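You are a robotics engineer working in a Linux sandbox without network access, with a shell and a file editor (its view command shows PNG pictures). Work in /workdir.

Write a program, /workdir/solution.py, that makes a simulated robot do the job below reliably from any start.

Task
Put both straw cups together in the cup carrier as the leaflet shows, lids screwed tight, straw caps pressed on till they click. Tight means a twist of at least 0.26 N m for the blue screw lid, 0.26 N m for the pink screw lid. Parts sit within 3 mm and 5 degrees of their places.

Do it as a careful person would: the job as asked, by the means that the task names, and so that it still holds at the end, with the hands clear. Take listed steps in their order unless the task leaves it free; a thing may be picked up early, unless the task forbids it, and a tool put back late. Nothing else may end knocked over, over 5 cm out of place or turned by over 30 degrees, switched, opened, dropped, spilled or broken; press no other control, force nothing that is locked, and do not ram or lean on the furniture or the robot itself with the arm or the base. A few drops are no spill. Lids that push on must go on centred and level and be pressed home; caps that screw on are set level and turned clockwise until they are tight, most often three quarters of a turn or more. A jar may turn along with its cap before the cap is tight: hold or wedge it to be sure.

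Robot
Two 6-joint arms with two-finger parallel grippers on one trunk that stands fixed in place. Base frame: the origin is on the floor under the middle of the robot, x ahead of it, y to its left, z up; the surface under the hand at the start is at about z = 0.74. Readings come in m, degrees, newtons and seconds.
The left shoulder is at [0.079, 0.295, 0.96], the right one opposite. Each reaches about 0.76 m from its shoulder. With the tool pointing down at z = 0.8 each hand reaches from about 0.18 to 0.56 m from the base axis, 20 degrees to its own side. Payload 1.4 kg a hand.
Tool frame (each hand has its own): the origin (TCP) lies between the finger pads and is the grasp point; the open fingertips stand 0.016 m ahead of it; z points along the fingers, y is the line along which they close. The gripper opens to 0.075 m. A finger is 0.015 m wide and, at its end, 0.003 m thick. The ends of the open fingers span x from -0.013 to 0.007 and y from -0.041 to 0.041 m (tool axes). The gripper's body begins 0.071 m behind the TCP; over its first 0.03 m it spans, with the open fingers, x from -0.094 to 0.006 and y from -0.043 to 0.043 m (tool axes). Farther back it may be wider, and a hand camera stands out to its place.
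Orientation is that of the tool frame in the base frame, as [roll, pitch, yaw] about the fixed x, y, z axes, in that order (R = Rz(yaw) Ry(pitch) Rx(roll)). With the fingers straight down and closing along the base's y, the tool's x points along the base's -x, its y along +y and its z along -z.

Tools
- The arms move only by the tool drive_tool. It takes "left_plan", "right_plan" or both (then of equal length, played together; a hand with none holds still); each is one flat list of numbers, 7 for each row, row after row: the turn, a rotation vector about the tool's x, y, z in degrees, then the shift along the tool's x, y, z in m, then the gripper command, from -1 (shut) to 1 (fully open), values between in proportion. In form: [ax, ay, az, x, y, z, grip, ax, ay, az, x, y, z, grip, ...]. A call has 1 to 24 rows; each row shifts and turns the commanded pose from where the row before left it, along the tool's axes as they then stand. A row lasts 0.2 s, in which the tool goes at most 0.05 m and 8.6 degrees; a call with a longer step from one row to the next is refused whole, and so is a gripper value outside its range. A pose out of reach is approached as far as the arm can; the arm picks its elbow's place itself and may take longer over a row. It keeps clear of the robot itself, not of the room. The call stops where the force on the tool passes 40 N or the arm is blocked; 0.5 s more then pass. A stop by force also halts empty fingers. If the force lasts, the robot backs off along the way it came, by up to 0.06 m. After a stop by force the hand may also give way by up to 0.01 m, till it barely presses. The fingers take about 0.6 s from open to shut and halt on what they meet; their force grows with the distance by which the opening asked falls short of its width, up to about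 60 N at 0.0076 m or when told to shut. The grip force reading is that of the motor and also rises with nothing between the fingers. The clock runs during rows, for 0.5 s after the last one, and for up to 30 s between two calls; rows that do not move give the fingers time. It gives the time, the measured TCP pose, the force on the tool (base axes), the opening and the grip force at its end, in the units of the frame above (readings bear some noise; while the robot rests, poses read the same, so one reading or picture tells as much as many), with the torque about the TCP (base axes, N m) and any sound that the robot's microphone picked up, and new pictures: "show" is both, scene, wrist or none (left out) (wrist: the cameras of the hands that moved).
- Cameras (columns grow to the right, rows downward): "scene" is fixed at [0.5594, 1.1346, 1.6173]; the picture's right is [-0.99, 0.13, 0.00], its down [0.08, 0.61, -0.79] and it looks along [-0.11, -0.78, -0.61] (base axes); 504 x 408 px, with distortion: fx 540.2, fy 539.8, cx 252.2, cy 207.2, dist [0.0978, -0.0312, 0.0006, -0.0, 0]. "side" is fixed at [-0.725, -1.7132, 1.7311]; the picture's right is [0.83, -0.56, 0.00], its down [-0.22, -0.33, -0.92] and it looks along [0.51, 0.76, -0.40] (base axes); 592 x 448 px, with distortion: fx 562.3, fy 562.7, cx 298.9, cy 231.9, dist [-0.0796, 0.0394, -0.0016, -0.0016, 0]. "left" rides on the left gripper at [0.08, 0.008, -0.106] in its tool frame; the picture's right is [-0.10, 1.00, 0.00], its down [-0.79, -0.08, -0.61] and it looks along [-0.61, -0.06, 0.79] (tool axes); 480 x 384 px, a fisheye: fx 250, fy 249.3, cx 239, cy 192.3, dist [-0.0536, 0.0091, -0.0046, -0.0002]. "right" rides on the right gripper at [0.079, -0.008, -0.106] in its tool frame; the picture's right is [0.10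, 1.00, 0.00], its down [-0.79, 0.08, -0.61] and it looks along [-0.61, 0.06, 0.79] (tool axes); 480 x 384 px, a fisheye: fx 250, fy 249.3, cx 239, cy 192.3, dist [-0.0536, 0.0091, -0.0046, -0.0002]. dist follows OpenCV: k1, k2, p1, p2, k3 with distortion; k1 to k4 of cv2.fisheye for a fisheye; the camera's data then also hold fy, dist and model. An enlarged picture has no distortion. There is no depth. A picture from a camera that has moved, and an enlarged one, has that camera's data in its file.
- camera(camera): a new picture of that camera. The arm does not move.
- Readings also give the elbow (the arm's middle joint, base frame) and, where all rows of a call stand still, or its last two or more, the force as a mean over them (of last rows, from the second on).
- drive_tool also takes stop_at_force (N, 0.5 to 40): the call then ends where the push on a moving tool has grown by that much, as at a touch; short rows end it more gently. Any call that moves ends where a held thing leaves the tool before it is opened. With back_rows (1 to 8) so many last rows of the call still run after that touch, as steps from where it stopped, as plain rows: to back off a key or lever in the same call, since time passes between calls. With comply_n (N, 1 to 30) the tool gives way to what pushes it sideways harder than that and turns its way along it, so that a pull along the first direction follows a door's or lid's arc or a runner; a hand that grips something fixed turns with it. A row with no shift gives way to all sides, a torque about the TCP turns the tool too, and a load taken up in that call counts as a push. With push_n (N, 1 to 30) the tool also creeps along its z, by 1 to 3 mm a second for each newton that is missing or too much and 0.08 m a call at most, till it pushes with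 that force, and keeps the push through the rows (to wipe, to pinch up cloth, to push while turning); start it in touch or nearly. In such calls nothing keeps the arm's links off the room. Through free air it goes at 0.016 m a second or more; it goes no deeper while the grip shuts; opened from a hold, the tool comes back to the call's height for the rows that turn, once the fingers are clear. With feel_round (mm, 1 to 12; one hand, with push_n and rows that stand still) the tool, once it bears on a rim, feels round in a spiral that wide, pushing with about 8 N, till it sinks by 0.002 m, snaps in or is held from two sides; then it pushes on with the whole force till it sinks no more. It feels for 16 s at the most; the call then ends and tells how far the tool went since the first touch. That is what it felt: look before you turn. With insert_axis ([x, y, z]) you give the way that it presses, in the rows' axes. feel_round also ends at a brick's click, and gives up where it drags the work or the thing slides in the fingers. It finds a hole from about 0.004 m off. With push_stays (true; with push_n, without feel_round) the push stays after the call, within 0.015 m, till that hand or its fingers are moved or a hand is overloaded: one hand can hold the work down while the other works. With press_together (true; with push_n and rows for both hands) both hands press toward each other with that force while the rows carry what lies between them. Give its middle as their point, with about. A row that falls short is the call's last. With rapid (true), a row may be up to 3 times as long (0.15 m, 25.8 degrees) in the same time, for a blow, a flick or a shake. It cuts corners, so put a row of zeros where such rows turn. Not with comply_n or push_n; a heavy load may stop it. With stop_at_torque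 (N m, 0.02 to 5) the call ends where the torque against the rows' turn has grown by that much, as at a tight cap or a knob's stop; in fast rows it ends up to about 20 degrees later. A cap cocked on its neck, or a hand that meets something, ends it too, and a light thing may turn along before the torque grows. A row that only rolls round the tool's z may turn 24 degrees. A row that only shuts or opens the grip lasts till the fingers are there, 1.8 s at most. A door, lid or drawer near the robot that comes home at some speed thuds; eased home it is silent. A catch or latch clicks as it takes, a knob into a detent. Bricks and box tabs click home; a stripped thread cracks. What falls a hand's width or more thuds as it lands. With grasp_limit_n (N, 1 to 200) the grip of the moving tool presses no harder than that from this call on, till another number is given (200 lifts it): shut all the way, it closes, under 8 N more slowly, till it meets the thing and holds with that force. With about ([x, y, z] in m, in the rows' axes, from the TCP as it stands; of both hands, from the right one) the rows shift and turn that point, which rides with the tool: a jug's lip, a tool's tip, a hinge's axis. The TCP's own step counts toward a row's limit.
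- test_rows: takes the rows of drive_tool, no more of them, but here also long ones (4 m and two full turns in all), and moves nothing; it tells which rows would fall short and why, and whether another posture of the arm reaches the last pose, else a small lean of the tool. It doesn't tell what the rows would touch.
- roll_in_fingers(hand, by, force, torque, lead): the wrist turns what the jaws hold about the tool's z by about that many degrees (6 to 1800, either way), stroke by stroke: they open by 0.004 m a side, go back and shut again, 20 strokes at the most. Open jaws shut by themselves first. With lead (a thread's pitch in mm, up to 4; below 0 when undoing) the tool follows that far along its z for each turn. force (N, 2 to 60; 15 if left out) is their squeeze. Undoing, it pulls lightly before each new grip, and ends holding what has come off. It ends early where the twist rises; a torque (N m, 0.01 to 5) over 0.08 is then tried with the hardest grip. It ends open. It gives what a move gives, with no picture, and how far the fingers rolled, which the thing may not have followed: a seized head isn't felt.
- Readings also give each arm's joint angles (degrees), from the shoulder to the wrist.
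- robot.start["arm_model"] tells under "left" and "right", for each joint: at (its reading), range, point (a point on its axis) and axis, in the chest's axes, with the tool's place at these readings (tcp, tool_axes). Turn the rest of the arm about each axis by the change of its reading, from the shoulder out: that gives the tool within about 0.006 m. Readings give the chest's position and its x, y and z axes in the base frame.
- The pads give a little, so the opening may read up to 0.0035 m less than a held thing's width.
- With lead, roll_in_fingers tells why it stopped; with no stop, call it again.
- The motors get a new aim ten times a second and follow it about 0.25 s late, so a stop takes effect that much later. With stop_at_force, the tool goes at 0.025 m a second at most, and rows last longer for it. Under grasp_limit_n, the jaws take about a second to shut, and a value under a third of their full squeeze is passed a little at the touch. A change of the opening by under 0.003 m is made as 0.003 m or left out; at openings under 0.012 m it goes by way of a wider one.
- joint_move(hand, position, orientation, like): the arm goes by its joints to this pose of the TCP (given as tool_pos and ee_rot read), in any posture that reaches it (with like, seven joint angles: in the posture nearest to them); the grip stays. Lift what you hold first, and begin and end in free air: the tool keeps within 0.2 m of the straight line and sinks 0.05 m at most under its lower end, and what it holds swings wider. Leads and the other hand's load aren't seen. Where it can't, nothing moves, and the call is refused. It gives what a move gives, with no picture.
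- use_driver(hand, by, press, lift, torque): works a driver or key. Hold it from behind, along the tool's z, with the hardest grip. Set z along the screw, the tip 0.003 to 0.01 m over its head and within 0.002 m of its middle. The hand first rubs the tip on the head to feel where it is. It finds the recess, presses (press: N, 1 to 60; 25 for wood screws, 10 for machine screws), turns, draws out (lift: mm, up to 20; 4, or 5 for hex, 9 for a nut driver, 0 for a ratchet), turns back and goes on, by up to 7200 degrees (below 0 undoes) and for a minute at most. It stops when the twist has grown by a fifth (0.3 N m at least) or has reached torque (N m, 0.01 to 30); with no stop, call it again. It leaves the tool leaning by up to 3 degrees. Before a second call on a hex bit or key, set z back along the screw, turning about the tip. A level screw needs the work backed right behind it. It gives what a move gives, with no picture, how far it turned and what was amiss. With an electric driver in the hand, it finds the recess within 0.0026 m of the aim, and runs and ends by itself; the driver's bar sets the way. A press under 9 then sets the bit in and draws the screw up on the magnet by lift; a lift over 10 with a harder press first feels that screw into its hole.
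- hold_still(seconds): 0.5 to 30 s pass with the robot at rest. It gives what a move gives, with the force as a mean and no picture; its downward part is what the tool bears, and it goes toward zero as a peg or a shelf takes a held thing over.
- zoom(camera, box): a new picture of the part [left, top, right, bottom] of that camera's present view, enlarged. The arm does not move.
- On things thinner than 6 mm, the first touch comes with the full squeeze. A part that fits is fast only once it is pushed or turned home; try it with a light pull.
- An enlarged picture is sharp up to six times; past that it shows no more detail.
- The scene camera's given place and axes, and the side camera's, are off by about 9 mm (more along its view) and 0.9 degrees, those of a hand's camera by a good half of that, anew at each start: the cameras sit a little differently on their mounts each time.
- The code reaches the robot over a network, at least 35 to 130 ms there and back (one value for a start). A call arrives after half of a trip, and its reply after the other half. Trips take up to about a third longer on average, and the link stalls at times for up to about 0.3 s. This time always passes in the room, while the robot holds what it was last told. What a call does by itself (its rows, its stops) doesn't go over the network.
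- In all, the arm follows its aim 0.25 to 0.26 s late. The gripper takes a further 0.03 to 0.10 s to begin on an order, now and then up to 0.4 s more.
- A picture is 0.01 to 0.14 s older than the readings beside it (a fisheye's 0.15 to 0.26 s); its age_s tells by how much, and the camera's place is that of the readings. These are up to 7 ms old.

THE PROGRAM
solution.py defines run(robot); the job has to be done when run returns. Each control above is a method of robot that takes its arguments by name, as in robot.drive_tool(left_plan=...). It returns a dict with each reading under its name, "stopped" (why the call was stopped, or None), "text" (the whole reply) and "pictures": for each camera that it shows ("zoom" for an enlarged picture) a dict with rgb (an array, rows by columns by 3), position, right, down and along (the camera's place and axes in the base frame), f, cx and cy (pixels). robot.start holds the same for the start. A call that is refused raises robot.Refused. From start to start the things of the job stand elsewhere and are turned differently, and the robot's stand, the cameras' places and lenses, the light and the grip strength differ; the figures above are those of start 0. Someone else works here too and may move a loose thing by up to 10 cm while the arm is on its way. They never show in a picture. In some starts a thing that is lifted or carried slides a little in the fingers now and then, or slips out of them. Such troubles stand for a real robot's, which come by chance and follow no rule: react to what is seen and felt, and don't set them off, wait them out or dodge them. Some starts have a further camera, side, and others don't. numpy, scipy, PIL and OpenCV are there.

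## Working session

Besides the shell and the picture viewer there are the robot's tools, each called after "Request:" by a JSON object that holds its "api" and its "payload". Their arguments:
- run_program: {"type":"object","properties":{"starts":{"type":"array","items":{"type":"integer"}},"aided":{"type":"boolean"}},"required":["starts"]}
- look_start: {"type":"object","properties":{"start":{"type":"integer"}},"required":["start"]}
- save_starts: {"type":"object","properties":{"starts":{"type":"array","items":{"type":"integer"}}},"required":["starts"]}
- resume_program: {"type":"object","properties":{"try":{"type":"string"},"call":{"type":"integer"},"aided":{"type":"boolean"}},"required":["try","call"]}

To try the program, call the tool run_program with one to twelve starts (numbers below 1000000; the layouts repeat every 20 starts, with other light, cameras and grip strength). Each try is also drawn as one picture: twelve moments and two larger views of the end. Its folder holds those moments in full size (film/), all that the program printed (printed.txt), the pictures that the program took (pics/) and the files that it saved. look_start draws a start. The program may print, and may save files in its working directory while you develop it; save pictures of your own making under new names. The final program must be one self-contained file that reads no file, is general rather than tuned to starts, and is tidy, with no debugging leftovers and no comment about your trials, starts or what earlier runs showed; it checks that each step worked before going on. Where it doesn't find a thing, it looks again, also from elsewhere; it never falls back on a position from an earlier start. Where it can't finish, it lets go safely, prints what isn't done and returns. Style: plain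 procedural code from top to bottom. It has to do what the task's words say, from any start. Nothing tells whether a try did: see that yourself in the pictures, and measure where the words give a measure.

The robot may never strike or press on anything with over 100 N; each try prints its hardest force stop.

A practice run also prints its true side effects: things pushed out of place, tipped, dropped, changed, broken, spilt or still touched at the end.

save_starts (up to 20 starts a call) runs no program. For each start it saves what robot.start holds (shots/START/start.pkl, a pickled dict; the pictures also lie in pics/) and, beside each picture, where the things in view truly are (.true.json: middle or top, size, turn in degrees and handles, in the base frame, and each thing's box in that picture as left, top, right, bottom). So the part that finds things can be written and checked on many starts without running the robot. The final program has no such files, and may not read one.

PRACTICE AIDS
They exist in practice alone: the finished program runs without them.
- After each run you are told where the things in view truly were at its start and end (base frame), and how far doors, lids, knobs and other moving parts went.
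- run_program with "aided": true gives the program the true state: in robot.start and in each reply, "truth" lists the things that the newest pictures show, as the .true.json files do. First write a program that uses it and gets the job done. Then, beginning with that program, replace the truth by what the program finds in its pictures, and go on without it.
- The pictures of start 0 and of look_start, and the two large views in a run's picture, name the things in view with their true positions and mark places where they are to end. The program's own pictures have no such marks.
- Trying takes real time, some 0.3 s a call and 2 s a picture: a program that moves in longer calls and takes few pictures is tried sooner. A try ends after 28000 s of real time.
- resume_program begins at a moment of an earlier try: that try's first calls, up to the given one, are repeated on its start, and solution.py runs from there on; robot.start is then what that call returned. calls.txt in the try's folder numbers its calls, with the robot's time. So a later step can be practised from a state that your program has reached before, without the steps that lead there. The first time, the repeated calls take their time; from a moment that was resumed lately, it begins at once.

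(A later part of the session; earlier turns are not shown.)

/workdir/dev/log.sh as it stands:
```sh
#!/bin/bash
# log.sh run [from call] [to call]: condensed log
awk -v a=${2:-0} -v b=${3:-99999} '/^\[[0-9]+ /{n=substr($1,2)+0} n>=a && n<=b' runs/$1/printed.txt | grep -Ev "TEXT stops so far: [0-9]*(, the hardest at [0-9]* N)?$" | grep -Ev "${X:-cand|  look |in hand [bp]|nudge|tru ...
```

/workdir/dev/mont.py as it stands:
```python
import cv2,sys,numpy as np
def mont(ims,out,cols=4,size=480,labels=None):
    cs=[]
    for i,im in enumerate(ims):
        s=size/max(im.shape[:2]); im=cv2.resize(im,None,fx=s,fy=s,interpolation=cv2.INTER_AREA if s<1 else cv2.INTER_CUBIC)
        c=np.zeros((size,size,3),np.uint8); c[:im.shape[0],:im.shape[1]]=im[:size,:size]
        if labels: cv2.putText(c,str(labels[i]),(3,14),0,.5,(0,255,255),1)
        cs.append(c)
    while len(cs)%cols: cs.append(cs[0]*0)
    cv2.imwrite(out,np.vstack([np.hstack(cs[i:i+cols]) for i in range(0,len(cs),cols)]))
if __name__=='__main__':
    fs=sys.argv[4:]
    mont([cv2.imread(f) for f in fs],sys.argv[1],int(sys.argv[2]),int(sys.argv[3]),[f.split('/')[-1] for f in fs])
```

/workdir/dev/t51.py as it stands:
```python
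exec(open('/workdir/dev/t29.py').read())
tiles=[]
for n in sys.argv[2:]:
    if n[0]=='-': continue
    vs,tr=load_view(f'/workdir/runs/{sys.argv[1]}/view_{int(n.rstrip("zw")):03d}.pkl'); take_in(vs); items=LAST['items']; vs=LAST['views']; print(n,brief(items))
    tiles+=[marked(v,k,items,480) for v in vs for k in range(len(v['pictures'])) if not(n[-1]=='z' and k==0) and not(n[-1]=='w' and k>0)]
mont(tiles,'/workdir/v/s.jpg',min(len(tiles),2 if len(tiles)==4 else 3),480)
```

```bash
cd /workdir; cat src/d_look.py src/c_motion.py
```

```text
# ---------------------------------------------------------------- keeping the map up to date
# Each thing has a pose with a covariance ("doubt") and may rest "on" another, be "held" by a
# hand or be "lost". A held part's pose in the hand is as uncertain as it is "loose". A part that
# is "home" has only its play, in millimetres; a straw can also sway about the hole in its lid.
# One camera can't tell how far off a slender part is, so both hands look at those.

PLAY = {"bumper": 0.55, "cup": 0.25, "basket": 0.9, "lid": 0.2, "straw": 0.6, "cap": 0.3}
STRAW_PIVOT = 0.079


def doubt_of(turn, shift, axes=np.eye(3)):
    """A covariance from spreads in degrees about, and millimetres along, some axes."""
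    spread = np.kron(np.eye(2), axes) * np.r_[np.radians(turn), np.array(shift) / 1000]
    return spread @ spread.T


def upright(thing):
    return thing["pose"][1][2, 2] > 0.7


def freedom(thing, shift, turn=0.3):
    """The covariance of a thing that may have slid by so many millimetres on what bears it."""
    kind = thing["kind"]
    lean = 0.8 if kind == "straw" and thing["on"] == "stand" else 0
    if kind in PROFILE and upright(thing):
        turn = 0
    return doubt_of([lean, lean, turn], [shift, shift, 0.1])


def stack_under(name):
    """The names of a thing and of all that bears it."""
    return [name] + stack_under(things[name]["on"]) if name else []


def lost(name):
    return any(things[other]["lost"] for other in stack_under(name))


def carried(name):
    return any(things[other]["held"] for other in stack_under(name))


def known(hand=""):
    """The things whose place is known; of carried ones, only that in this hand."""
    return {name: thing for name, thing in things.items() if not lost(name) and (thing["held"] == hand or not carried(name))}


def put(name, pose):
    """Give a thing a new pose; what it bears goes along."""
    change = compose(pose, inverse(things[name]["pose"]))
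    if things[name]["kind"] in PROFILE:
        change = pose[0] - things[name]["pose"][0], np.eye(3)
    for other, thing in things.items():
        if name in stack_under(other)[1:]:
            thing["pose"] = compose(change, thing["pose"])
    things[name]["pose"] = pose


def jostled(name, shift=1.5):
    """Allow for a push on all that stands together with a thing."""
    for other, thing in things.items():
        if stack_under(other)[-1] == stack_under(name)[-1]:
            sway = 1.5 * shift * (thing["kind"] == "straw" and thing["home"] and other in stack_under(name))
            thing["doubt"] = thing["doubt"] + freedom(thing, shift, shift) + doubt_of([sway, sway, 0], [0] * 3)


def told_mount(hand, picture):
    """Where on the hand a picture's own data put the camera; this holds steady while the arm rests."""
    camera = picture["position"], np.transpose([picture[axis] for axis in ("right", "down", "along")])
    return compose(inverse(tool_at(hand, arms[hand]["q"])), camera)


def take_view(robot, hand, spots=()):
    """The hand camera's picture once the arm is at rest, with enlargements of spots given as (point, radius)."""
    arm = arms[hand]
    for _ in range(3):
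        pictures = [robot.camera(camera=hand)["pictures"][hand]]
        drift = twist_between(arm["told"], told_mount(hand, pictures[0]))
        if np.linalg.norm(drift[:2]) < np.radians(0.35) and np.linalg.norm(drift[3:]) < 0.0017:
            break
        send(robot, {hand: []})
    camera = compose(true_pose(hand), arm["mount"])
    height, width = pictures[0]["rgb"].shape[:2]
    for point, radius in spots:
        u, v = pixels(pictures[0], camera, point)[0]
        half = np.clip(pictures[0]["f"] * radius / np.linalg.norm(point - camera[0]), 40, 110)
        box = [int(np.clip(value, 0, limit)) for value, limit in
               ((u - half, width), (v - half, height), (u + half, width), (v + half, height))]
        if min(box[2] - box[0], box[3] - box[1]) > 45:
            pictures.append(robot.zoom(camera=hand, box=box)["pictures"]["zoom"])
    return view_of(hand, pictures)


def view_of(hand, pictures):
    arm, other = arms[hand], other_hand(hand)
    body, fingers = arm_spheres(other, joints_for(other, true_pose(other)), arms[other]["gap"])
    spheres = np.vstack([body + [0, 0, 0, 0.004], fingers + [0, 0, 0, 0.0015]])
    read = tool_at(hand, arm["q"])
    return dict(hand=hand, posture=posture(hand, arm["q"]), read=read, gap=arm["gap"], raw=pictures,
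                other=spheres[np.linalg.norm(spheres[:, :3] - read[0], axis=1) < 0.3])


def made_ready(views):
    """Prepare the views' pictures and set their tool poses as expected. Returns those poses' covariance."""
    twists, doubt = errors_at([view["posture"] for view in views])
    for view, twist in zip(views, twists):
        if "pictures" not in view:
            view["pictures"] = [prepare(picture, view["hand"], view["gap"]) for picture in view["raw"]]
        view["mount"] = arms[view["hand"]]["mount"]
        view["tool"] = view["expected"] = twisted(view["read"], twist)
    return doubt + np.kron(np.eye(len(views)), doubt_of([0.25] * 3, [1.2] * 3))


def fixes_from(views, doubt, after):
    """What a fit, with these covariances before and after, tells of each arm's error."""
    fixes = []
    for i, view in enumerate(views):
        own = np.s_[6 * i:6 * i + 6, 6 * i:6 * i + 6]
        information = np.linalg.inv(after[own]) - np.linalg.inv(doubt[own])
        surprise = np.linalg.solve(doubt[own], twist_between(view["expected"], view["tool"]))
        fixes.append(dict(view["posture"], information=information,
                          evidence=information @ twist_between(view["read"], view["tool"]) + surprise))
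    return fixes


def trial_item(views, name, slide=0, turn=0):
    """A copy of a thing to be fitted; a held one may have slid or turned between the fingers."""
    item, view, both = dict(things[name], name=name), views[0], len(views) > 1
    kind = item["kind"]
    if item["home"] and not item["held"]:
        doubt = freedom(item, PLAY[kind]) + doubt_of([0] * 3, UP * (kind == "lid"))
        if kind == "straw":
            doubt[:2, :2] = item["doubt"][:2, :2] + np.radians(0.6 if both else 0.1) ** 2 * np.eye(2)
        return dict(item, tied=True, doubt=doubt, pivot=STRAW_PIVOT * (kind == "straw"))
    if not item["held"]:
        return dict(item, doubt=item["doubt"] + freedom(item, 0.3, 0.1))
    (p, R), turned, loose = item["in_hand"], about("y", turn), max(item["loose"], 0.5 * both)
    item["pose"] = compose(view["tool"], (PINCH * UP + turned @ (p - slide * R[:, 2] - PINCH * UP), turned @ R))
    axis, jaws = item["pose"][1][:, 2], view["tool"][1][:, 1]
    blind = unit(pivot_of(item) - compose(view["tool"], view["mount"])[0]) * (kind in SLENDER and not both)
    across = block_diag(np.eye(3) - np.outer(axis, axis), np.eye(3) - np.outer(blind, blind))
    turns, shifts = ([0.15, 0.5 * both, 0.15], [0.6, 0.08, 0.6]) if kind == "cap" else ([0.4, 1.5, 0.4], [0.6, 0.3, 0.6])
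    item["doubt"] = loose ** 2 * across @ doubt_of(turns, shifts, view["tool"][1]) @ across
    if kind == "bumper":
        item["squeeze"] = np.eye(3) - np.outer(jaws, jaws) * max(0, 1 - view["gap"] / WIDTH["bumper"])
    return item


def find_in_hand(view, name):
    """Try several ways in which a held part may have slipped, and keep the one that fits best."""
    doubt, best, others = made_ready([view]), None, list(known().values())
    slips = [(slide, 0) for slide in (0, 0.005, 0.011, -0.005)]
    slips += [(0, turn) for turn in (5, -5, 13, -13, 25, -25) if things[name]["kind"] != "cap"]
    for slide, turn in slips:
        item = trial_item([view], name, slide, turn)
        fit([dict(view)], doubt, [item], 7, others)
        if best is None or merit(item) > merit(best) + 0.08:
            best = item
        if support(best) > 0.75:
            break
    trace("   in hand", name, round(support(best), 2), best["shown"], slide, turn)
    if support(best) > 0.3:
        things[name]["in_hand"] = compose(inverse(view["tool"]), best["pose"])


def find_nearby(view, name, others):
    """Seek a thing a little way from where it was. Returns whether it is there."""
    thing = things[name]
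    item = dict(thing, doubt=thing["doubt"] + freedom(thing, 6, 3))
    fit([dict(view, expected=view["tool"])], doubt_of([0.1] * 3, [0.5] * 3), [item], 16, others)
    if support(item) < 0.5 or item["shown"][0] < 20 or np.linalg.norm(middle(item) - middle(thing)) > 0.02:
        return False
    put(name, item["pose"])
    jostled(name, 2)
    return True


def best_fit(views, names, blockers):
    """Fit things to views, seeking narrowly and widely. Returns the better fit's views, items and covariances."""
    fits = []
    for widest, trust in ((7, 1), (12, 0.95)):
        doubt = made_ready(views)
        trials, items = [dict(view) for view in views], [trial_item(views, name) for name in names]
        after = fit(trials, doubt, items, widest, blockers)
        fits.append((trust * sum(item["fitting"].sum() for item in items), trials, items, doubt, after))
    return max(fits, key=lambda option: option[0])[1:]


def take_in(views):
    """Correct the map and the arms' errors from views, and mark as lost what is clearly not where it was.

    What the first view's hand holds is fitted too. Returns the names of the things that are seen.
    """
    present, held = known(views[0]["hand"]), held_by(views[0]["hand"])
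    blockers = [present.pop("leaflet")] if "leaflet" in present else []
    names = sorted(present, key=lambda name: len(stack_under(name)))
    for name in names:
        if things[name]["home"] and not things[name]["held"]:
            things[name]["pose"] = home_pose(name)
    if held and things[held]["loose"] > 1:
        find_in_hand(views[0], held)
    missing, seen = {}, []
    for _ in range(3):
        names = [name for name in names if not set(stack_under(name)) & set(missing)]
        if not names:
            return seen
        views, items, doubt, after = best_fit(views, names, blockers)
        poor = [item for item in items if item["shown"].sum() >= 24 and support(item) < 0.3 and not item.get("tied")]
        for item in poor:
            others = blockers + [other for other in items if other is not item]
            if item["held"] or not find_nearby(views[item["shown"].argmax()], item["name"], others):
                missing[item["name"]] = item
        if not poor:
            break
    trace("   missing", {name: (item["shown"], round(support(item), 2)) for name, item in missing.items()}) if missing else 0
    learn(fixes_from(views, doubt, after))
    for i, item in enumerate(items, len(views)):
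        name, shown = item["name"], item["shown"].sum() >= 10 and support(item) >= 0.3
        seen += [name] * bool(shown)
        if shown and item["held"]:
            things[name].update(pose=item["pose"], in_hand=compose(inverse(views[0]["tool"]), item["pose"]), loose=0.05)
        elif shown or "carrier" in stack_under(name) and (item.get("tied") or not item["on"]):
            put(name, item["pose"])
            things[name]["doubt"] = after[6 * i:6 * i + 6, 6 * i:6 * i + 6]
    for name, item in missing.items():
        if seen and item["shown"].sum() >= 40 and support(item) < 0.17 and not item["on"] and not item["held"]:
            things[name]["lost"] = True
    return seen


def look(robot, hand, *spots):
    """Take a hand's view into the map, and the other's if that is watching. Returns the names of the things seen."""
    hands = [hand] + [other_hand(hand)] * arms[other_hand(hand)]["watching"]
    return take_in([take_view(robot, each, spots) for each in hands])


# ---------------------------------------------------------------- room for the arms

# The robot's own plate, and what lies beyond the work table: lowest and highest corners.
KEEP_OUT = np.array([[(-0.2, -0.5, 0.8), (0.175, 0.5, 0.895)], [(0.79, -1, 0.7), (1.2, 1, 0.9)],
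                     [(0, 0.67, 0.7), (1.2, 1, 0.85)], [(0, -1, 0.7), (1.2, -0.67, 0.85)]])
BODY = np.array([(x, y, -86, 18) for x in (-77, -44, -11) for y in (-36, -12, 12, 36)]
                + [(-44, 0, z, 33) for z in (-115, -145)]
                + [(15, 0, -114, 14), (45, 0, -114, 12), (87, 0, -116, 23)]) / 1000
FINGER = np.array([(x, thick / 2, z, thick / 2)
                   for z, thick in ((14, 3), (7, 4), (0, 5), (-8, 7), (-16, 9), (-26, 15), (-38, 22), (-54, 28))
                   for x in np.linspace(7 - thick / 2, 0.87 * z - 18 + thick / 2, 4)]) / 1000


def placed(spheres, pose):
    return np.c_[spheres[:, :3] @ pose[1].T + pose[0], spheres[:, 3]]


def arm_spheres(hand, q, gap):
    """Spheres (x, y, z, radius) that fill the arm, and those that fill its fingers."""
    points, axes, tool = chain(hand, q)
    links = np.vstack([np.linspace(points[2], points[3], 6), points[4], points[4] + 0.05 * axes[4]])
    finger = FINGER + [0, gap / 2, 0, 0]
    return (np.vstack([np.c_[links, np.full(len(links), 0.036)], placed(BODY, tool)]),
            placed(np.vstack([finger, finger * [1, -1, 1, 1]]), tool))


def load_spheres(hand):
    """Points all over what a hand holds, in its tool frame."""
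    spheres, part = [], things.get(held_by(hand))
    if part is None:
        return np.zeros((0, 4))
    for radius, low, high in solids(part["kind"]):
        for z in np.linspace(low, high, 2 + int((high - low) / 0.015)):
            turns = np.linspace(0, 2 * np.pi, 12 if radius > 0.01 else 3, endpoint=False)
            spheres += [(radius * np.cos(turn), radius * np.sin(turn), z, 0) for turn in turns]
    return placed(np.array(spheres), part["in_hand"])


def boxes_of(named, boxes=()):
    """Things as rounded boxes: names, middles, axes, half sizes and radii."""
    boxes = list(boxes)
    for name, thing in named.items():
        p, R = thing["pose"]
        for solid in solids(thing["kind"]):
            radius, low, high = (solid[0], solid[1] * UP, solid[2] * UP) if len(solid) == 3 else (0, *solid)
            boxes.append((name, p + R @ (low + high) / 2, R, (high - low) / 2, radius))
    return dict(zip(("names", "middle", "axes", "half", "radius"), map(np.array, zip(*boxes))))


def obstacles(hand, leave_out=(), parked=True):
    """All that a hand may hit: the surroundings, the things and the other arm, parked or as it is."""
    fixed = [("", (low + high) / 2, np.eye(3), (high - low) / 2, 0) for low, high in KEEP_OUT]
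    world = boxes_of({name: thing for name, thing in things.items() if name not in leave_out and not carried(name)}, fixed)
    other = other_hand(hand)
    shapes = arm_spheres(other, PARKED[other] if parked else joints_for(other, true_pose(other)), WIDE_OPEN)
    world["arm"] = [spheres + [0, 0, 0, berth["arms"]] for spheres in shapes]
    return world


def distances(spheres, world):
    """The distance of the spheres from each of the boxes."""
    beyond = np.maximum(abs((spheres[:, :3] - world["middle"][:, None]) @ world["axes"]) - world["half"][:, None], 0)
    across = np.maximum(np.hypot(beyond[..., 0], beyond[..., 1]) - world["radius"][:, None], 0)
    return (np.hypot(across, beyond[..., 2]) - spheres[:, 3]).min(1)


def spacing(spheres, others):
    """The distance of each of the spheres from the nearest of some others."""
    return (cdist(spheres[:, :3], others[:, :3]) - others[:, 3]).min(1) - spheres[:, 3]


def clearance(hand, q, gap, world, touching=None, load=None):
    """How far the arm and its load keep from everything; the fingers may be at the things in touching."""
    body, fingers = arm_spheres(hand, q, gap)
    if load is not None:
        fingers = np.vstack([fingers, placed(load, tool_at(hand, q))])
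    gaps = [distances(body, world).min(), (body[:, 2] - body[:, 3]).min() - TABLE]
    if touching is None:
        gaps += [distances(fingers, world).min(), (fingers[:, 2] - fingers[:, 3]).min() - TABLE]
    else:
        gaps.append(distances(fingers, world)[~np.isin(world["names"], touching)].min())
    own, other = np.vstack([body, fingers[::3]]), np.vstack([world["arm"][0], world["arm"][1][::3]])
    return min(*gaps, spacing(own, other).min())


def raised(hand, q, lift, back=0):
    """The joints for the tool so much higher and drawn back, tipped outward as far as the reach needs."""
    p, R = tool_at(hand, q)
    for tip in range(0, 60, 6):
        higher = joints_for(hand, (p + lift * UP - back * R[:, 2], rot(-np.radians(tip) * about("z", q[0])[:, 1]) @ R))
        if joint_room(higher) > min(3, joint_room(q) - 0.1):
            return higher
    return q


def dense(corners, degrees=2.5):
    path = [corners[0]]
    for a, b in zip(corners, corners[1:]):
        path += list(np.linspace(a, b, 2 + int(abs(b - a).max() / degrees))[1:])


def route(hand, goal):
    """A path of joint angles to a pose, over whatever stands between."""
    start, end, gap = joints_for(hand, true_pose(hand)), joints_for(hand, goal), arms[hand]["gap"]
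    world, load = obstacles(hand, parked=False), load_spheres(hand)
    ends = [(tool_at(hand, q)[0], clearance(hand, q, gap, world, load=load) - 0.003) for q in (start, end)]
    detours = [(lift, 0) for lift in (0, 0.04, 0.08, 0.13, 0.19)] + [(0, 0.09), (0.05, 0.09)]
    best, best_margin = None, -0.015
    for first, second in sorted(product(detours, detours), key=np.sum):
        path, margin = dense([start, raised(hand, start, *first), raised(hand, end, *second), end]), 1
        for q in path:
            wanted = min(0.03, *(room + 0.25 * np.linalg.norm((tool_at(hand, q)[0] - p)[:2]) for p, room in ends))
            margin = min(margin, clearance(hand, q, gap, world, load=load) - wanted)
            if margin <= best_margin:
                break
        else:
            best, best_margin = path, margin
            if margin >= 0:
                break
    if best is None:
        raise Trouble(f"no free way for the {hand} hand")
    return best


# ---------------------------------------------------------------- moving
# Each joint is a spring with friction. Its command is set ahead of the wanted angle by the lag
# that friction causes, and by the deflection that gives a wanted force.

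STIFFNESS = np.radians([80, 80, 80, 10, 10, 10])
FRICTION = np.array([0.3, 0.89, 0.51, 0.45, 0.44, 0.43])
FRICTION_ONSET = np.array([0.15, 0.05, 0.07, 0.11, 0.11, 0.08])
SAG = np.array([0, -0.24, 0, -0.07, 0, 0])
WIDE_OPEN = 0.075
PARKED = {hand: np.array([40.0 * SIDE[hand], -5, 100, 70, 0, 0]) for hand in HANDS}


def other_hand(hand):
    return HANDS[1 - HANDS.index(hand)]


def held_by(hand):
    return next((name for name, thing in things.items() if thing["held"] == hand), None)


def joints_read(reply, hand):
    turn = Rotation.from_euler("xyz", reply[hand + "_ee_rot"], degrees=True)
    return joints_for(hand, (np.array(reply[hand + "_tool_pos"]), turn.as_matrix()))


def note(reply):
    heard.append(reply.get("heard") or "")
    for hand, arm in arms.items():
        q = joints_read(reply, hand)
        arm.update(q=q, travel=arm["travel"] + abs(q - arm["q"]), gap=reply[hand + "_finger_gap"], squeeze=reply[hand + "_finger_force"],
                   force=np.array(reply[hand + "_ft_force"]), torque=np.array(reply[hand + "_torque"]))


def waypoints(hand, path):
    """The commanded poses from now on through a list of joint angles, no more than a row apart."""
    poses = [tool_at(hand, arms[hand]["aim"])]
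    for aim in path:
        start, step = poses[-1], twist_between(poses[-1], tool_at(hand, aim))
        parts = 1 + int(max(np.degrees(np.linalg.norm(step[:3])) / 8.5, np.linalg.norm(step[3:]) / 0.049))
        poses += [twisted(start, step * (i + 1) / parts) for i in range(parts)]
    return poses


def rows_through(poses, grip):
    steps = [compose(inverse(a), b) for a, b in zip(poses, poses[1:])]
    return [float(value) for p, R in steps for value in (*np.degrees(rotvec(R)), *p, grip)]


def send(robot, aims, still=1, **options):
    """Command each hand through its list of joint angles."""
    poses = {hand: waypoints(hand, path) for hand, path in aims.items()}
    count = max(map(len, poses.values())) + still
    for series in poses.values():
        series += series[-1:] * (count - len(series))
    for first in range(0, count - 1, 24):
        reply = robot.drive_tool(**{hand + "_plan": rows_through(series[first:first + 25], arms[hand]["grip"])
                                    for hand, series in poses.items()}, **options)
        note(reply)
        short = re.search(r"out of reach.*?row (\d+).*", reply["text"])
        if reply["stopped"] or short:
            for hand, series in poses.items():
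                arm = arms[hand]
                pressing = not reply["stopped"] and arm["force"][2] > 7
                arm["aim"] = joints_for(hand, series[first + int(short[1]) - 1]) if pressing else arm["q"] + SAG
                arm["lag"] = np.zeros(6)
            berth["arms"] += 0.005 * ("other arm" in reply["text"])
            raise Trouble(reply["stopped"] or short[0])
    for hand, path in aims.items():
        arms[hand]["aim"] = [arms[hand]["aim"], *path][-1]


def paced(hand, path, speed):
    """Points on a path of joint angles, one for each row, with a gentle start and end."""
    poses = [tool_at(hand, q) for q in path]
    steps = np.array([twist_between(a, b) for a, b in zip(poses, poses[1:])])
    rows = np.maximum(np.degrees(np.linalg.norm(steps[:, :3], axis=1)) / 7.5, np.linalg.norm(steps[:, 3:], axis=1) / speed / 0.2)
    along = np.r_[0, np.cumsum(rows + 1e-9)]
    count = int(along[-1] + 2.3) if along[-1] > 0.5 else 1
    pace = np.cumsum(np.minimum(1, 0.4 * np.minimum(np.arange(1, count + 1), np.arange(count, 0, -1))))
    return np.array([np.interp(pace / pace[-1] * along[-1], along, column) for column in np.transpose(path)]).T


def deflection(hand, q, force, twist=0):
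    """How far the command must lie ahead for the fingers to push down with a force and to twist clockwise."""
    push = -force * UP
    return jacobian(hand, q).T @ np.r_[np.cross(PINCH * tool_at(hand, q)[1][:, 2], push) - twist * UP, push] / STIFFNESS


def follow(robot, paths, speed=0.22, still=1, force=0):
    """Move along paths of joint angles, which are meant as those of an arm without errors."""
    aims = {}
    for hand, path in paths.items():
        arm, aims[hand] = arms[hand], []
        before = arm["q"]
        for point in paced(hand, path, speed):
            q = true_joints(hand, tool_at(hand, point))
            arm["lag"] = arm["lag"] + (np.sign(q - before) * FRICTION - arm["lag"]) * (1 - np.exp(-abs(q - before) / FRICTION_ONSET))
            aims[hand].append(np.clip(q + arm["lag"] + SAG + deflection(hand, q, force), JOINT_LOW, JOINT_HIGH))
            before = q
    send(robot, aims, still)


def settle_lag(hand, start):
    """After a free move, bring the believed command into line with where the arm has got to."""
    arm = arms[hand]
    trust = np.exp(-abs(arm["q"] - start) / 1.5)
    seen = np.clip(arm["aim"] - arm["q"] - SAG, -1.2 * FRICTION, 1.2 * FRICTION)
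    arm["lag"] = trust * seen + (1 - trust) * arm["lag"]
    arm["aim"] = arm["q"] + arm["lag"] + SAG


def line(hand, goal):
    start = true_pose(hand)
    twist = twist_between(start, goal)
    count = 2 + int(np.linalg.norm(twist[3:]) / 0.01 + np.linalg.norm(twist[:3]) / 0.05)
    path = [joints_for(hand, twisted(start, share * twist)) for share in np.linspace(0, 1, count)]
    if min(map(joint_room, path[1:])) < -1:
        raise Trouble(f"out of the {hand} hand's reach")
    return path


def move_freely(robot, paths, speed=0.22, still=1):
    starts = {hand: arms[hand]["q"] for hand in paths}
    follow(robot, paths, speed, still)
    for hand, start in starts.items():
        settle_lag(hand, start)


def move(robot, hand, goal, speed=0.1, still=1):
    """Move straight to a pose through free air."""
    move_freely(robot, {hand: line(hand, goal)}, speed, still)


def rise(robot, hand, lift):
    """Take the tool up, tipping it if the reach needs that."""
    q = joints_for(hand, true_pose(hand))
    path = [raised(hand, q, share * lift) for share in np.linspace(0, 1, 2 + int(lift / 0.01))]
    move_freely(robot, {hand: path}, 0.08)


def turn_joints(robot, hand, turns):
    """Turn some joints by a little, and leave the others stuck where they are."""
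    arm = arms[hand]
    lag = np.where(turns == 0, arm["lag"], np.sign(turns) * FRICTION)
    rows = 1 + int(abs(turns).max() / 0.6)
    send(robot, {hand: np.linspace(arm["aim"], arm["aim"] + turns + 0.8 * (lag - arm["lag"]), rows + 1)[1:]})
    arm["lag"] = lag


def travel(robot, hand, goal):
    """Go to a pose over the things on the table; a hand that is watching makes room first."""
    arms[hand]["watching"] = False
    if arms[other_hand(hand)]["watching"]:
        park(robot, other_hand(hand))
    move_freely(robot, {hand: route(hand, goal)}, still=2)


def park(robot, hand):
    parked = tool_at(hand, PARKED[hand])
    if np.linalg.norm(true_pose(hand)[0] - parked[0]) > 0.04:
        travel(robot, hand, parked)


def set_gap(robot, hand, gap, rows=3):
    arms[hand]["grip"] = float(np.clip(2 * gap / WIDE_OPEN - 1, -1, 1))
    send(robot, {hand: []}, rows)


def shut(robot, hand, force):
    arms[hand]["grip"] = -1.0
    send(robot, {hand: []}, 5, grasp_limit_n=force)


def press(robot, hand, force, pose=None, rows=4, still=2):
    """Change the push on something that holds the tool at a pose."""
    arm = arms[hand]
    q = arm["q"] if pose is None else true_joints(hand, pose)
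    arm["lag"] = np.zeros(6)
    send(robot, {hand: np.linspace(arm["aim"], q + SAG + deflection(hand, q, force), rows + 1)[1:]}, still)


def unload(robot, hand, pose=None):
    press(robot, hand, 0, pose, 3, 1)
    arms[hand]["lag"] = np.clip(arms[hand]["aim"] - arms[hand]["q"] - SAG, -FRICTION, FRICTION)
```

```bash
cd /workdir; export OMP_NUM_THREADS=1 OPENBLAS_NUM_THREADS=1; ls runs/029_start41 | tr '\n' ' ' | cut -c1-2000; echo; X=cand dev/log.sh 029_start41 41 100 | cut -c1-200 | head -80
```

```text
calls.txt film film.png log.pkl pics printed.txt solution.py state_15.pkl state_252.pkl state_282.pkl state_311.pkl state_411.pkl state_481.pkl state_54.pkl state_557.pkl state_621.pkl state_693.pkl state_756.pkl state_829.pkl state_906.pkl view_019.pkl view_021.pkl view_026.pkl view_029.pkl view_035.pkl view_040.pkl view_045.pkl view_049.pkl view_054.pkl view_058.pkl view_065.pkl view_068.pkl view_071.pkl view_076.pkl view_079.pkl view_082.pkl view_085.pkl view_089.pkl view_092.pkl view_096.pkl view_099.pkl view_104.pkl view_108.pkl view_111.pkl view_114.pkl view_118.pkl view_121.pkl view_126.pkl view_130.pkl view_133.pkl view_137.pkl view_140.pkl view_145.pkl view_148.pkl view_151.pkl view_154.pkl view_158.pkl view_162.pkl view_165.pkl view_171.pkl view_173.pkl view_177.pkl view_179.pkl view_184.pkl view_187.pkl view_190.pkl view_193.pkl view_196.pkl view_199.pkl view_202.pkl view_206.pkl view_210.pkl view_213.pkl view_219.pkl view_222.pkl view_229.pkl view_233.pkl view_236.pkl view_241.pkl view_244.pkl view_247.pkl view_252.pkl view_255.pkl view_257.pkl view_262.pkl view_265.pkl view_271.pkl view_274.pkl view_277.pkl view_282.pkl view_285.pkl view_287.pkl view_292.pkl view_295.pkl view_301.pkl view_305.pkl view_311.pkl view_314.pkl view_316.pkl view_321.pkl view_324.pkl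 view_329.pkl view_332.pkl view_335.pkl view_338.pkl view_340.pkl view_345.pkl view_353.pkl view_361.pkl view_367.pkl view_374.pkl view_380.pkl view_390.pkl view_397.pkl view_404.pkl view_411.pkl view_415.pkl view_417.pkl view_423.pkl view_431.pkl view_439.pkl view_446.pkl view_453.pkl view_460.pkl view_467.pkl view_474.pkl view_481.pkl view_486.pkl view_489.pkl view_494.pkl view_502.pkl view_507.pkl view_515.pkl view_523.pkl view_529.pkl view_536.pkl view_543.pkl view_550.pkl view_557.pkl view_562.pkl view_564.pkl view_570.pkl view_578.pkl view_586.pkl view_593.pkl view_600.pkl view_607.pkl view_614.pkl view_621.pkl view_625.pkl view_627.pkl view_634.pkl view_642.pkl view_650.pkl view_657.pkl view

[41 68s]    nudge [-1.31  1.13  1.74] [ 0.    0.   -0.32  0.    0.    0.11]
[42 69s]    nudge [ 0.38 -0.83  2.51] [ 0.    0.    0.    0.15  0.   -0.41]
[45 70s]   look l innov [ 0.   0.   0.  -0.3 -0.5 -0.1] carrier:344/0.8 stand:14/1.0 bbumper:261/0.7 bbasket:117/0.8 blid:86/0.7 p
[45 70s] align blue bumper [ 0.64 -0.72  2.4 ] 0.1
        truth cup carrier [0.406, 0.04] z0.74 yaw -17 t0 | blue bumper [0.359, 0.056] z0.76 yaw 36 t1
[49 73s]   look l innov [ 0.  -0.1  0.1  0.1 -0.7  0.2] carrier:319/0.8 bbumper:211/0.8 bbasket:102/0.8 blid:80/0.8 plid:111/0.7 
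[49 73s] entering blue bumper [-1.71  1.42 -5.25] [-1.9  3.   1.6]
        truth cup carrier [0.406, 0.04] z0.74 yaw -17 t0 | blue bumper [0.356, 0.059] z0.751 yaw 36 t2
[50 75s] down blue bumper [-0.77  1.07 -0.83] [ 3.2 -3.1  0.3]
[54 78s]   look l innov [ 0.   0.2 -0.2 -0.1  0.  -0.7] carrier:394/0.9 stand:28/1.0 bbasket:135/0.9 blid:33/1.0 pbumper:26/1.0 pc
[54 78s] STATE blue bumper False
        truth blue bumper [0.356, 0.058] z0.745 yaw 37 t0
[54 78s] settled? blue bumper [-0.96 -0.43 -1.72] 1.0 1.0
[54 78s] STATE blue bumper True
        truth blue bumper [0.356, 0.058] z0.745 yaw 37 t0
[54 78s] plan pink bumper 0.7 'right', 0.025, tilt=30) 30 None
[58 87s]    missing {'pink bumper': (array([294]), 0.02)}
[58 87s]   look r innov [-0.3 -0.2 -0.  -5.8 -1.6 -1. ] stand:86/0.7 bbasket:97/0.6 blid:61/0.7 pcup:132/0.8 LOST ['pink bumper']
pink bumper: it is not where it was
[65 94s]   look r innov [ 0.2  0.5  0.  -1.1 -0.8 -2.4] carrier:101/1.0 stand:108/0.8 bbasket:131/0.8 blid:100/0.8 pcup:153/0.7 pb
[68 99s]   look r innov [ 0.2 -0.2  0.1  1.6 -0.9  0.8] carrier:125/1.0 stand:136/0.9 bbasket:134/0.8 blid:106/0.8 bcap:37/0.9 pcu
[68 99s] plan pink bumper 4.3 'right', 0.025, tilt=35) 60 None
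[71 107s]    missing {'carrier': (array([71]), 0.17), 'stand': (array([122]), 0.0), 'blue basket': (array([46]), 0.15), 'pink bump
[71 107s]   look r innov [ 2.3 -2.2 -1.7 11.4 -0.1 15.6] bcup:113/0.7 bcap:15/0.0 LOST ['carrier', 'stand', 'blue basket', 'pink b
pink bumper: it is not where it was
[76 113s]    missing {'blue lid': (array([106]), 0.14), 'blue cap': (array([37]), 0.0), 'pink basket': (array([63]), 0.0)}
[76 113s]   look r innov [0. 0. 0. 0. 0. 0.]  LOST ['carrier', 'stand', 'blue basket', 'pink bumper', 'pink cup']
[79 118s]   look r innov [-0.1  0.1 -0.  -0.7 -1.4 -0.5] bcup:113/0.7 blid:110/0.8 bcap:38/0.9 LOST ['carrier', 'stand', 'blue bas
[82 122s]   look r innov [ 0.3 -0.1  0.1  1.1  2.2  2. ] blid:106/0.8 bcap:37/0.9 pbasket:69/0.9 LOST ['carrier', 'stand', 'blue b
[85 128s]   look r innov [-0.4  0.  -0.1 -1.5 -0.6 -1.7] bcup:20/1.0 blid:24/1.0 bcap:25/1.0 pbumper:146/0.8 LOST ['carrier', 'sta
[89 137s]   look l innov [ 0.2 -0.   0.2 -0.4  1.1 -0.3] carrier:102/0.9 blid:126/0.9 pbumper:294/0.7 pbasket:134/0.7 pcap:34/0.8 
[92 140s]   look l innov [ 0.  -0.1 -0.1 -1.  -2.9  0. ] carrier:163/1.0 stand:108/0.8 blid:171/0.7 pbumper:127/0.7 pbasket:132/0.
[96 150s]   look r innov [ 0.1 -0.4 -0.   0.9 -1.3 -0.9] carrier:288/1.0 stand:119/0.6 bcup:45/0.8 bbasket:128/0.8 bcap:38/0.9 pbu
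[96 150s] plan pink bumper 7.0 'right', 0.025, tilt=50) 75 None
[99 159s]    missing {'carrier': (array([34]), 0.29), 'stand': (array([140]), 0.04), 'blue cup': (array([104]), 0.0), 'pink bumper
[99 159s]   look r innov [-0.1  0.3 -0.3  0.2 -1.1 -1.2] bbasket:38/0.6 LOST ['stand', 'blue cup', 'blue lid', 'pink bumper', 'pin
pink bumper: it is not where it was
```

```bash
cd /workdir; export OMP_NUM_THREADS=1 OPENBLAS_NUM_THREADS=1; cat dev/load.py; python3 dev/t51.py 029_start41 71 99 121 140 165 76 2>&1 | cut -c1-250; X=cand dev/log.sh 029_start41 100 200 | grep -E "plan|look|not " | cut -c1-200
```

```text
import sys,glob,pickle,json,time
sys.path.insert(0,'/workdir/dev')
for _f in sorted(glob.glob('/workdir/src/*.py')): exec(compile(open(_f).read(),_f,'exec'))
from mont import mont
exec(open('/workdir/dev/common.py').read())
V='-v' in sys.argv
def trace(*a):
    if V: print(*a)
def truth_of(start):
    seen={}
    for f in glob.glob(f'/workdir/shots/{start%20}/pics/*.true.json'):
        for t in json.load(open(f))['things']: seen[(t['name'],tuple(t['centre']))]=t
    return from_truth([seen[k] for k in sorted(seen)])
def set_state(s):
    things.clear(); things.update(s['things']); arms.update(s['arms']); errors.clear(); learn(s['fixes'])
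    for t in things.values(): t.setdefault('home',False); t.setdefault('turned',0); t.setdefault('pressed',0); t.setdefault('tried',[])
    for a in arms.values(): a.setdefault('watching',False)

import types
_m=types.ModuleType('gripmod'); _m.Grip=Grip; Grip.__module__='gripmod'; sys.modules['gripmod']=_m
np.set_printoptions(precision=2,suppress=True,linewidth=190,legacy='1.25')
71 bcup:79/113 bcap:0/15
99 bbasket:23/38
121 bcup:48/50 bbasket:27/84
140 bcup:57/114
165 bcup:80/94
76 
[104 166s]   look r innov [ -0.7   1.6   0.4  -7.7  -2.4 -11.2] carrier:221/1.0 bbasket:95/0.7 bcap:38/0.9 bbumper:64/0.9 LOST ['s
[108 178s]   look l innov [-0.2  0.2  0.   0.8  1.5 -1.5] carrier:62/1.0 pbumper:292/0.8 pbasket:134/0.6 pcap:34/0.7 LOST ['stand'
[111 181s]   look l innov [ 0.1 -0.3  0.2 -0.7 -1.6  1.1] carrier:239/0.9 stand:59/0.7 pbumper:125/0.8 pbasket:14/0.4 bbumper:85/0
[114 187s]   look l innov [ 0.1 -0.1  0.1 -0.   2.1  0.1] carrier:48/1.0 stand:100/0.9 bbasket:125/0.9 pbumper:126/0.8 pbasket:131
[118 197s]   look r innov [ 0.1 -0.3 -0.2  1.4  0.2  0.4] carrier:289/1.0 stand:112/0.7 bcup:32/0.8 bbasket:134/0.8 bcap:38/0.9 pb
[118 197s] plan pink bumper 7.9 'right', 0.025, tilt=50) 75 None
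[121 206s]   look r innov [-2.7 -4.7  4.   5.   4.5 15.4] bcup:50/1.0 bbasket:84/0.3 LOST ['stand', 'blue cap', 'pink bumper', 'pi
pink bumper: it is not where it was
[126 212s]   look r innov [ 0.1  1.1 -0.3 -2.8 -2.  -7.4] carrier:209/1.0 bcup:111/0.8 bbasket:132/0.7 blid:34/0.5 bbumper:54/0.9 
[130 223s]   look l innov [-0.  -0.2 -0.1  0.2 -0.2 -0.5] carrier:71/1.0 blid:116/0.8 pbumper:290/0.7 pbasket:134/0.6 pcap:34/0.7 
[133 227s]   look l innov [-0.5  0.1 -0.3 -1.9 -1.7 -2.5] bbasket:83/0.9 blid:69/0.7 LOST ['blue cap', 'pink cup']
[137 234s]   look r innov [ 0.1 -0.3  0.2  0.5 -0.3  0.6] carrier:296/1.0 stand:108/0.7 bcup:32/0.8 bbasket:133/0.8 bcap:39/1.0 pb
[137 234s] plan pink bumper 7.2 'right', 0.025, tilt=35) 60 None
[140 242s]   look r innov [-1.2  0.8  1.  -6.1  0.2 -6.2] bcup:114/0.5 bbasket:14/0.0 LOST ['carrier', 'stand', 'pink bumper', 'pi
pink bumper: it is not where it was
[145 248s]   look r innov [0. 0. 0. 0. 0. 0.]  LOST ['carrier', 'stand', 'pink bumper', 'pink cup']
[148 253s]   look r innov [-0.1 -0.1 -0.2  1.6 -1.7  1.3] bcup:12/1.0 bbasket:132/0.9 blid:60/0.8 bcap:42/1.0 pbasket:136/0.9 LOST
[151 259s]   look r innov [ 0.2 -0.2  0.3  0.8  1.4  2.3] bbasket:133/0.8 blid:106/0.8 bcap:40/0.8 pbasket:69/0.9 LOST ['carrier',
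[154 264s]   look r innov [-0.3  0.2 -0.2 -1.6 -0.7 -0.1] bcup:27/1.0 bbasket:171/0.8 blid:31/0.9 bcap:22/1.0 pbumper:146/0.8 LOST
[158 274s]   look l innov [ 0.1 -0.2  0.2 -0.5 -0.9  0.6] carrier:68/1.0 blid:107/0.8 pbumper:290/0.7 pbasket:134/0.6 pcap:34/0.7 
[162 282s]   look r innov [ 0.1 -0.4  0.1  1.1 -1.   0.7] carrier:299/1.0 stand:122/0.8 bcup:62/0.8 bbasket:117/0.8 bcap:39/0.9 pb
[162 282s] plan pink bumper 11.1 'right', 0.025, tilt=50) 75 None
[165 291s]   look r innov [-0.5  1.   0.3 -2.9 -0.8 -1.9] bcup:94/0.9 LOST ['carrier', 'stand', 'blue basket', 'blue lid', 'pink b
pink bumper: it is not where it was
[171 303s]   look l innov [-0.   0.4 -0.  -0.1  0.1 -0.7] bcup:397/0.7 LOST ['carrier', 'stand', 'blue basket', 'blue lid', 'pink 
[173 305s]   look l innov [-0.1  0.1 -0.1 -0.4 -1.8 -0.2] bcup:211/0.8 LOST ['carrier', 'stand', 'blue basket', 'blue lid', 'pink 
[177 309s]   look l innov [0. 0. 0. 0. 0. 0.] bcup:223/0.9 LOST ['carrier', 'stand', 'blue basket', 'blue lid', 'pink bumper']
[179 314s]   look l innov [0. 0. 0. 0. 0. 0.] bcup:165/0.5 LOST ['carrier', 'stand', 'blue basket', 'blue lid', 'pink bumper']
[184 319s]   look l innov [ 0.4  0.4 -0.4 -3.5  1.6 -0.5] bcup:328/0.4 LOST ['carrier', 'stand', 'blue basket', 'blue lid', 'pink 
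[187 323s]   look l innov [ 0.1 -0.2  0.1  1.4 -1.2  1.9] bcap:35/1.0 pcup:17/1.0 pbasket:88/0.5 plid:98/0.7 pcap:31/0.9 LOST ['ca
[190 328s]   look l innov [ 0.   0.  -0.3 -0.4 -1.4  0.6] bcap:35/1.0 pcup:55/0.9 pbasket:75/0.7 plid:105/0.8 pcap:31/0.8 LOST ['c
[193 334s]   look l innov [-0.1 -0.1  0.1  0.4  0.3 -0.6] pcup:91/0.8 plid:105/0.8 pcap:46/0.7 LOST ['carrier', 'stand', 'blue bas
[196 336s]   look l innov [ 0.  -0.  -0.4 -1.2 -3.4  0.4] carrier:81/0.9 pcup:160/0.8 pbasket:134/0.7 pcap:34/0.9 LOST ['stand', '
[199 339s]   look l innov [ 0.2 -0.1 -0.2  0.2 -1.9  0.4] carrier:165/1.0 stand:109/0.9 pcup:90/0.7 pbasket:132/0.6 bstraw:41/1.0 
```

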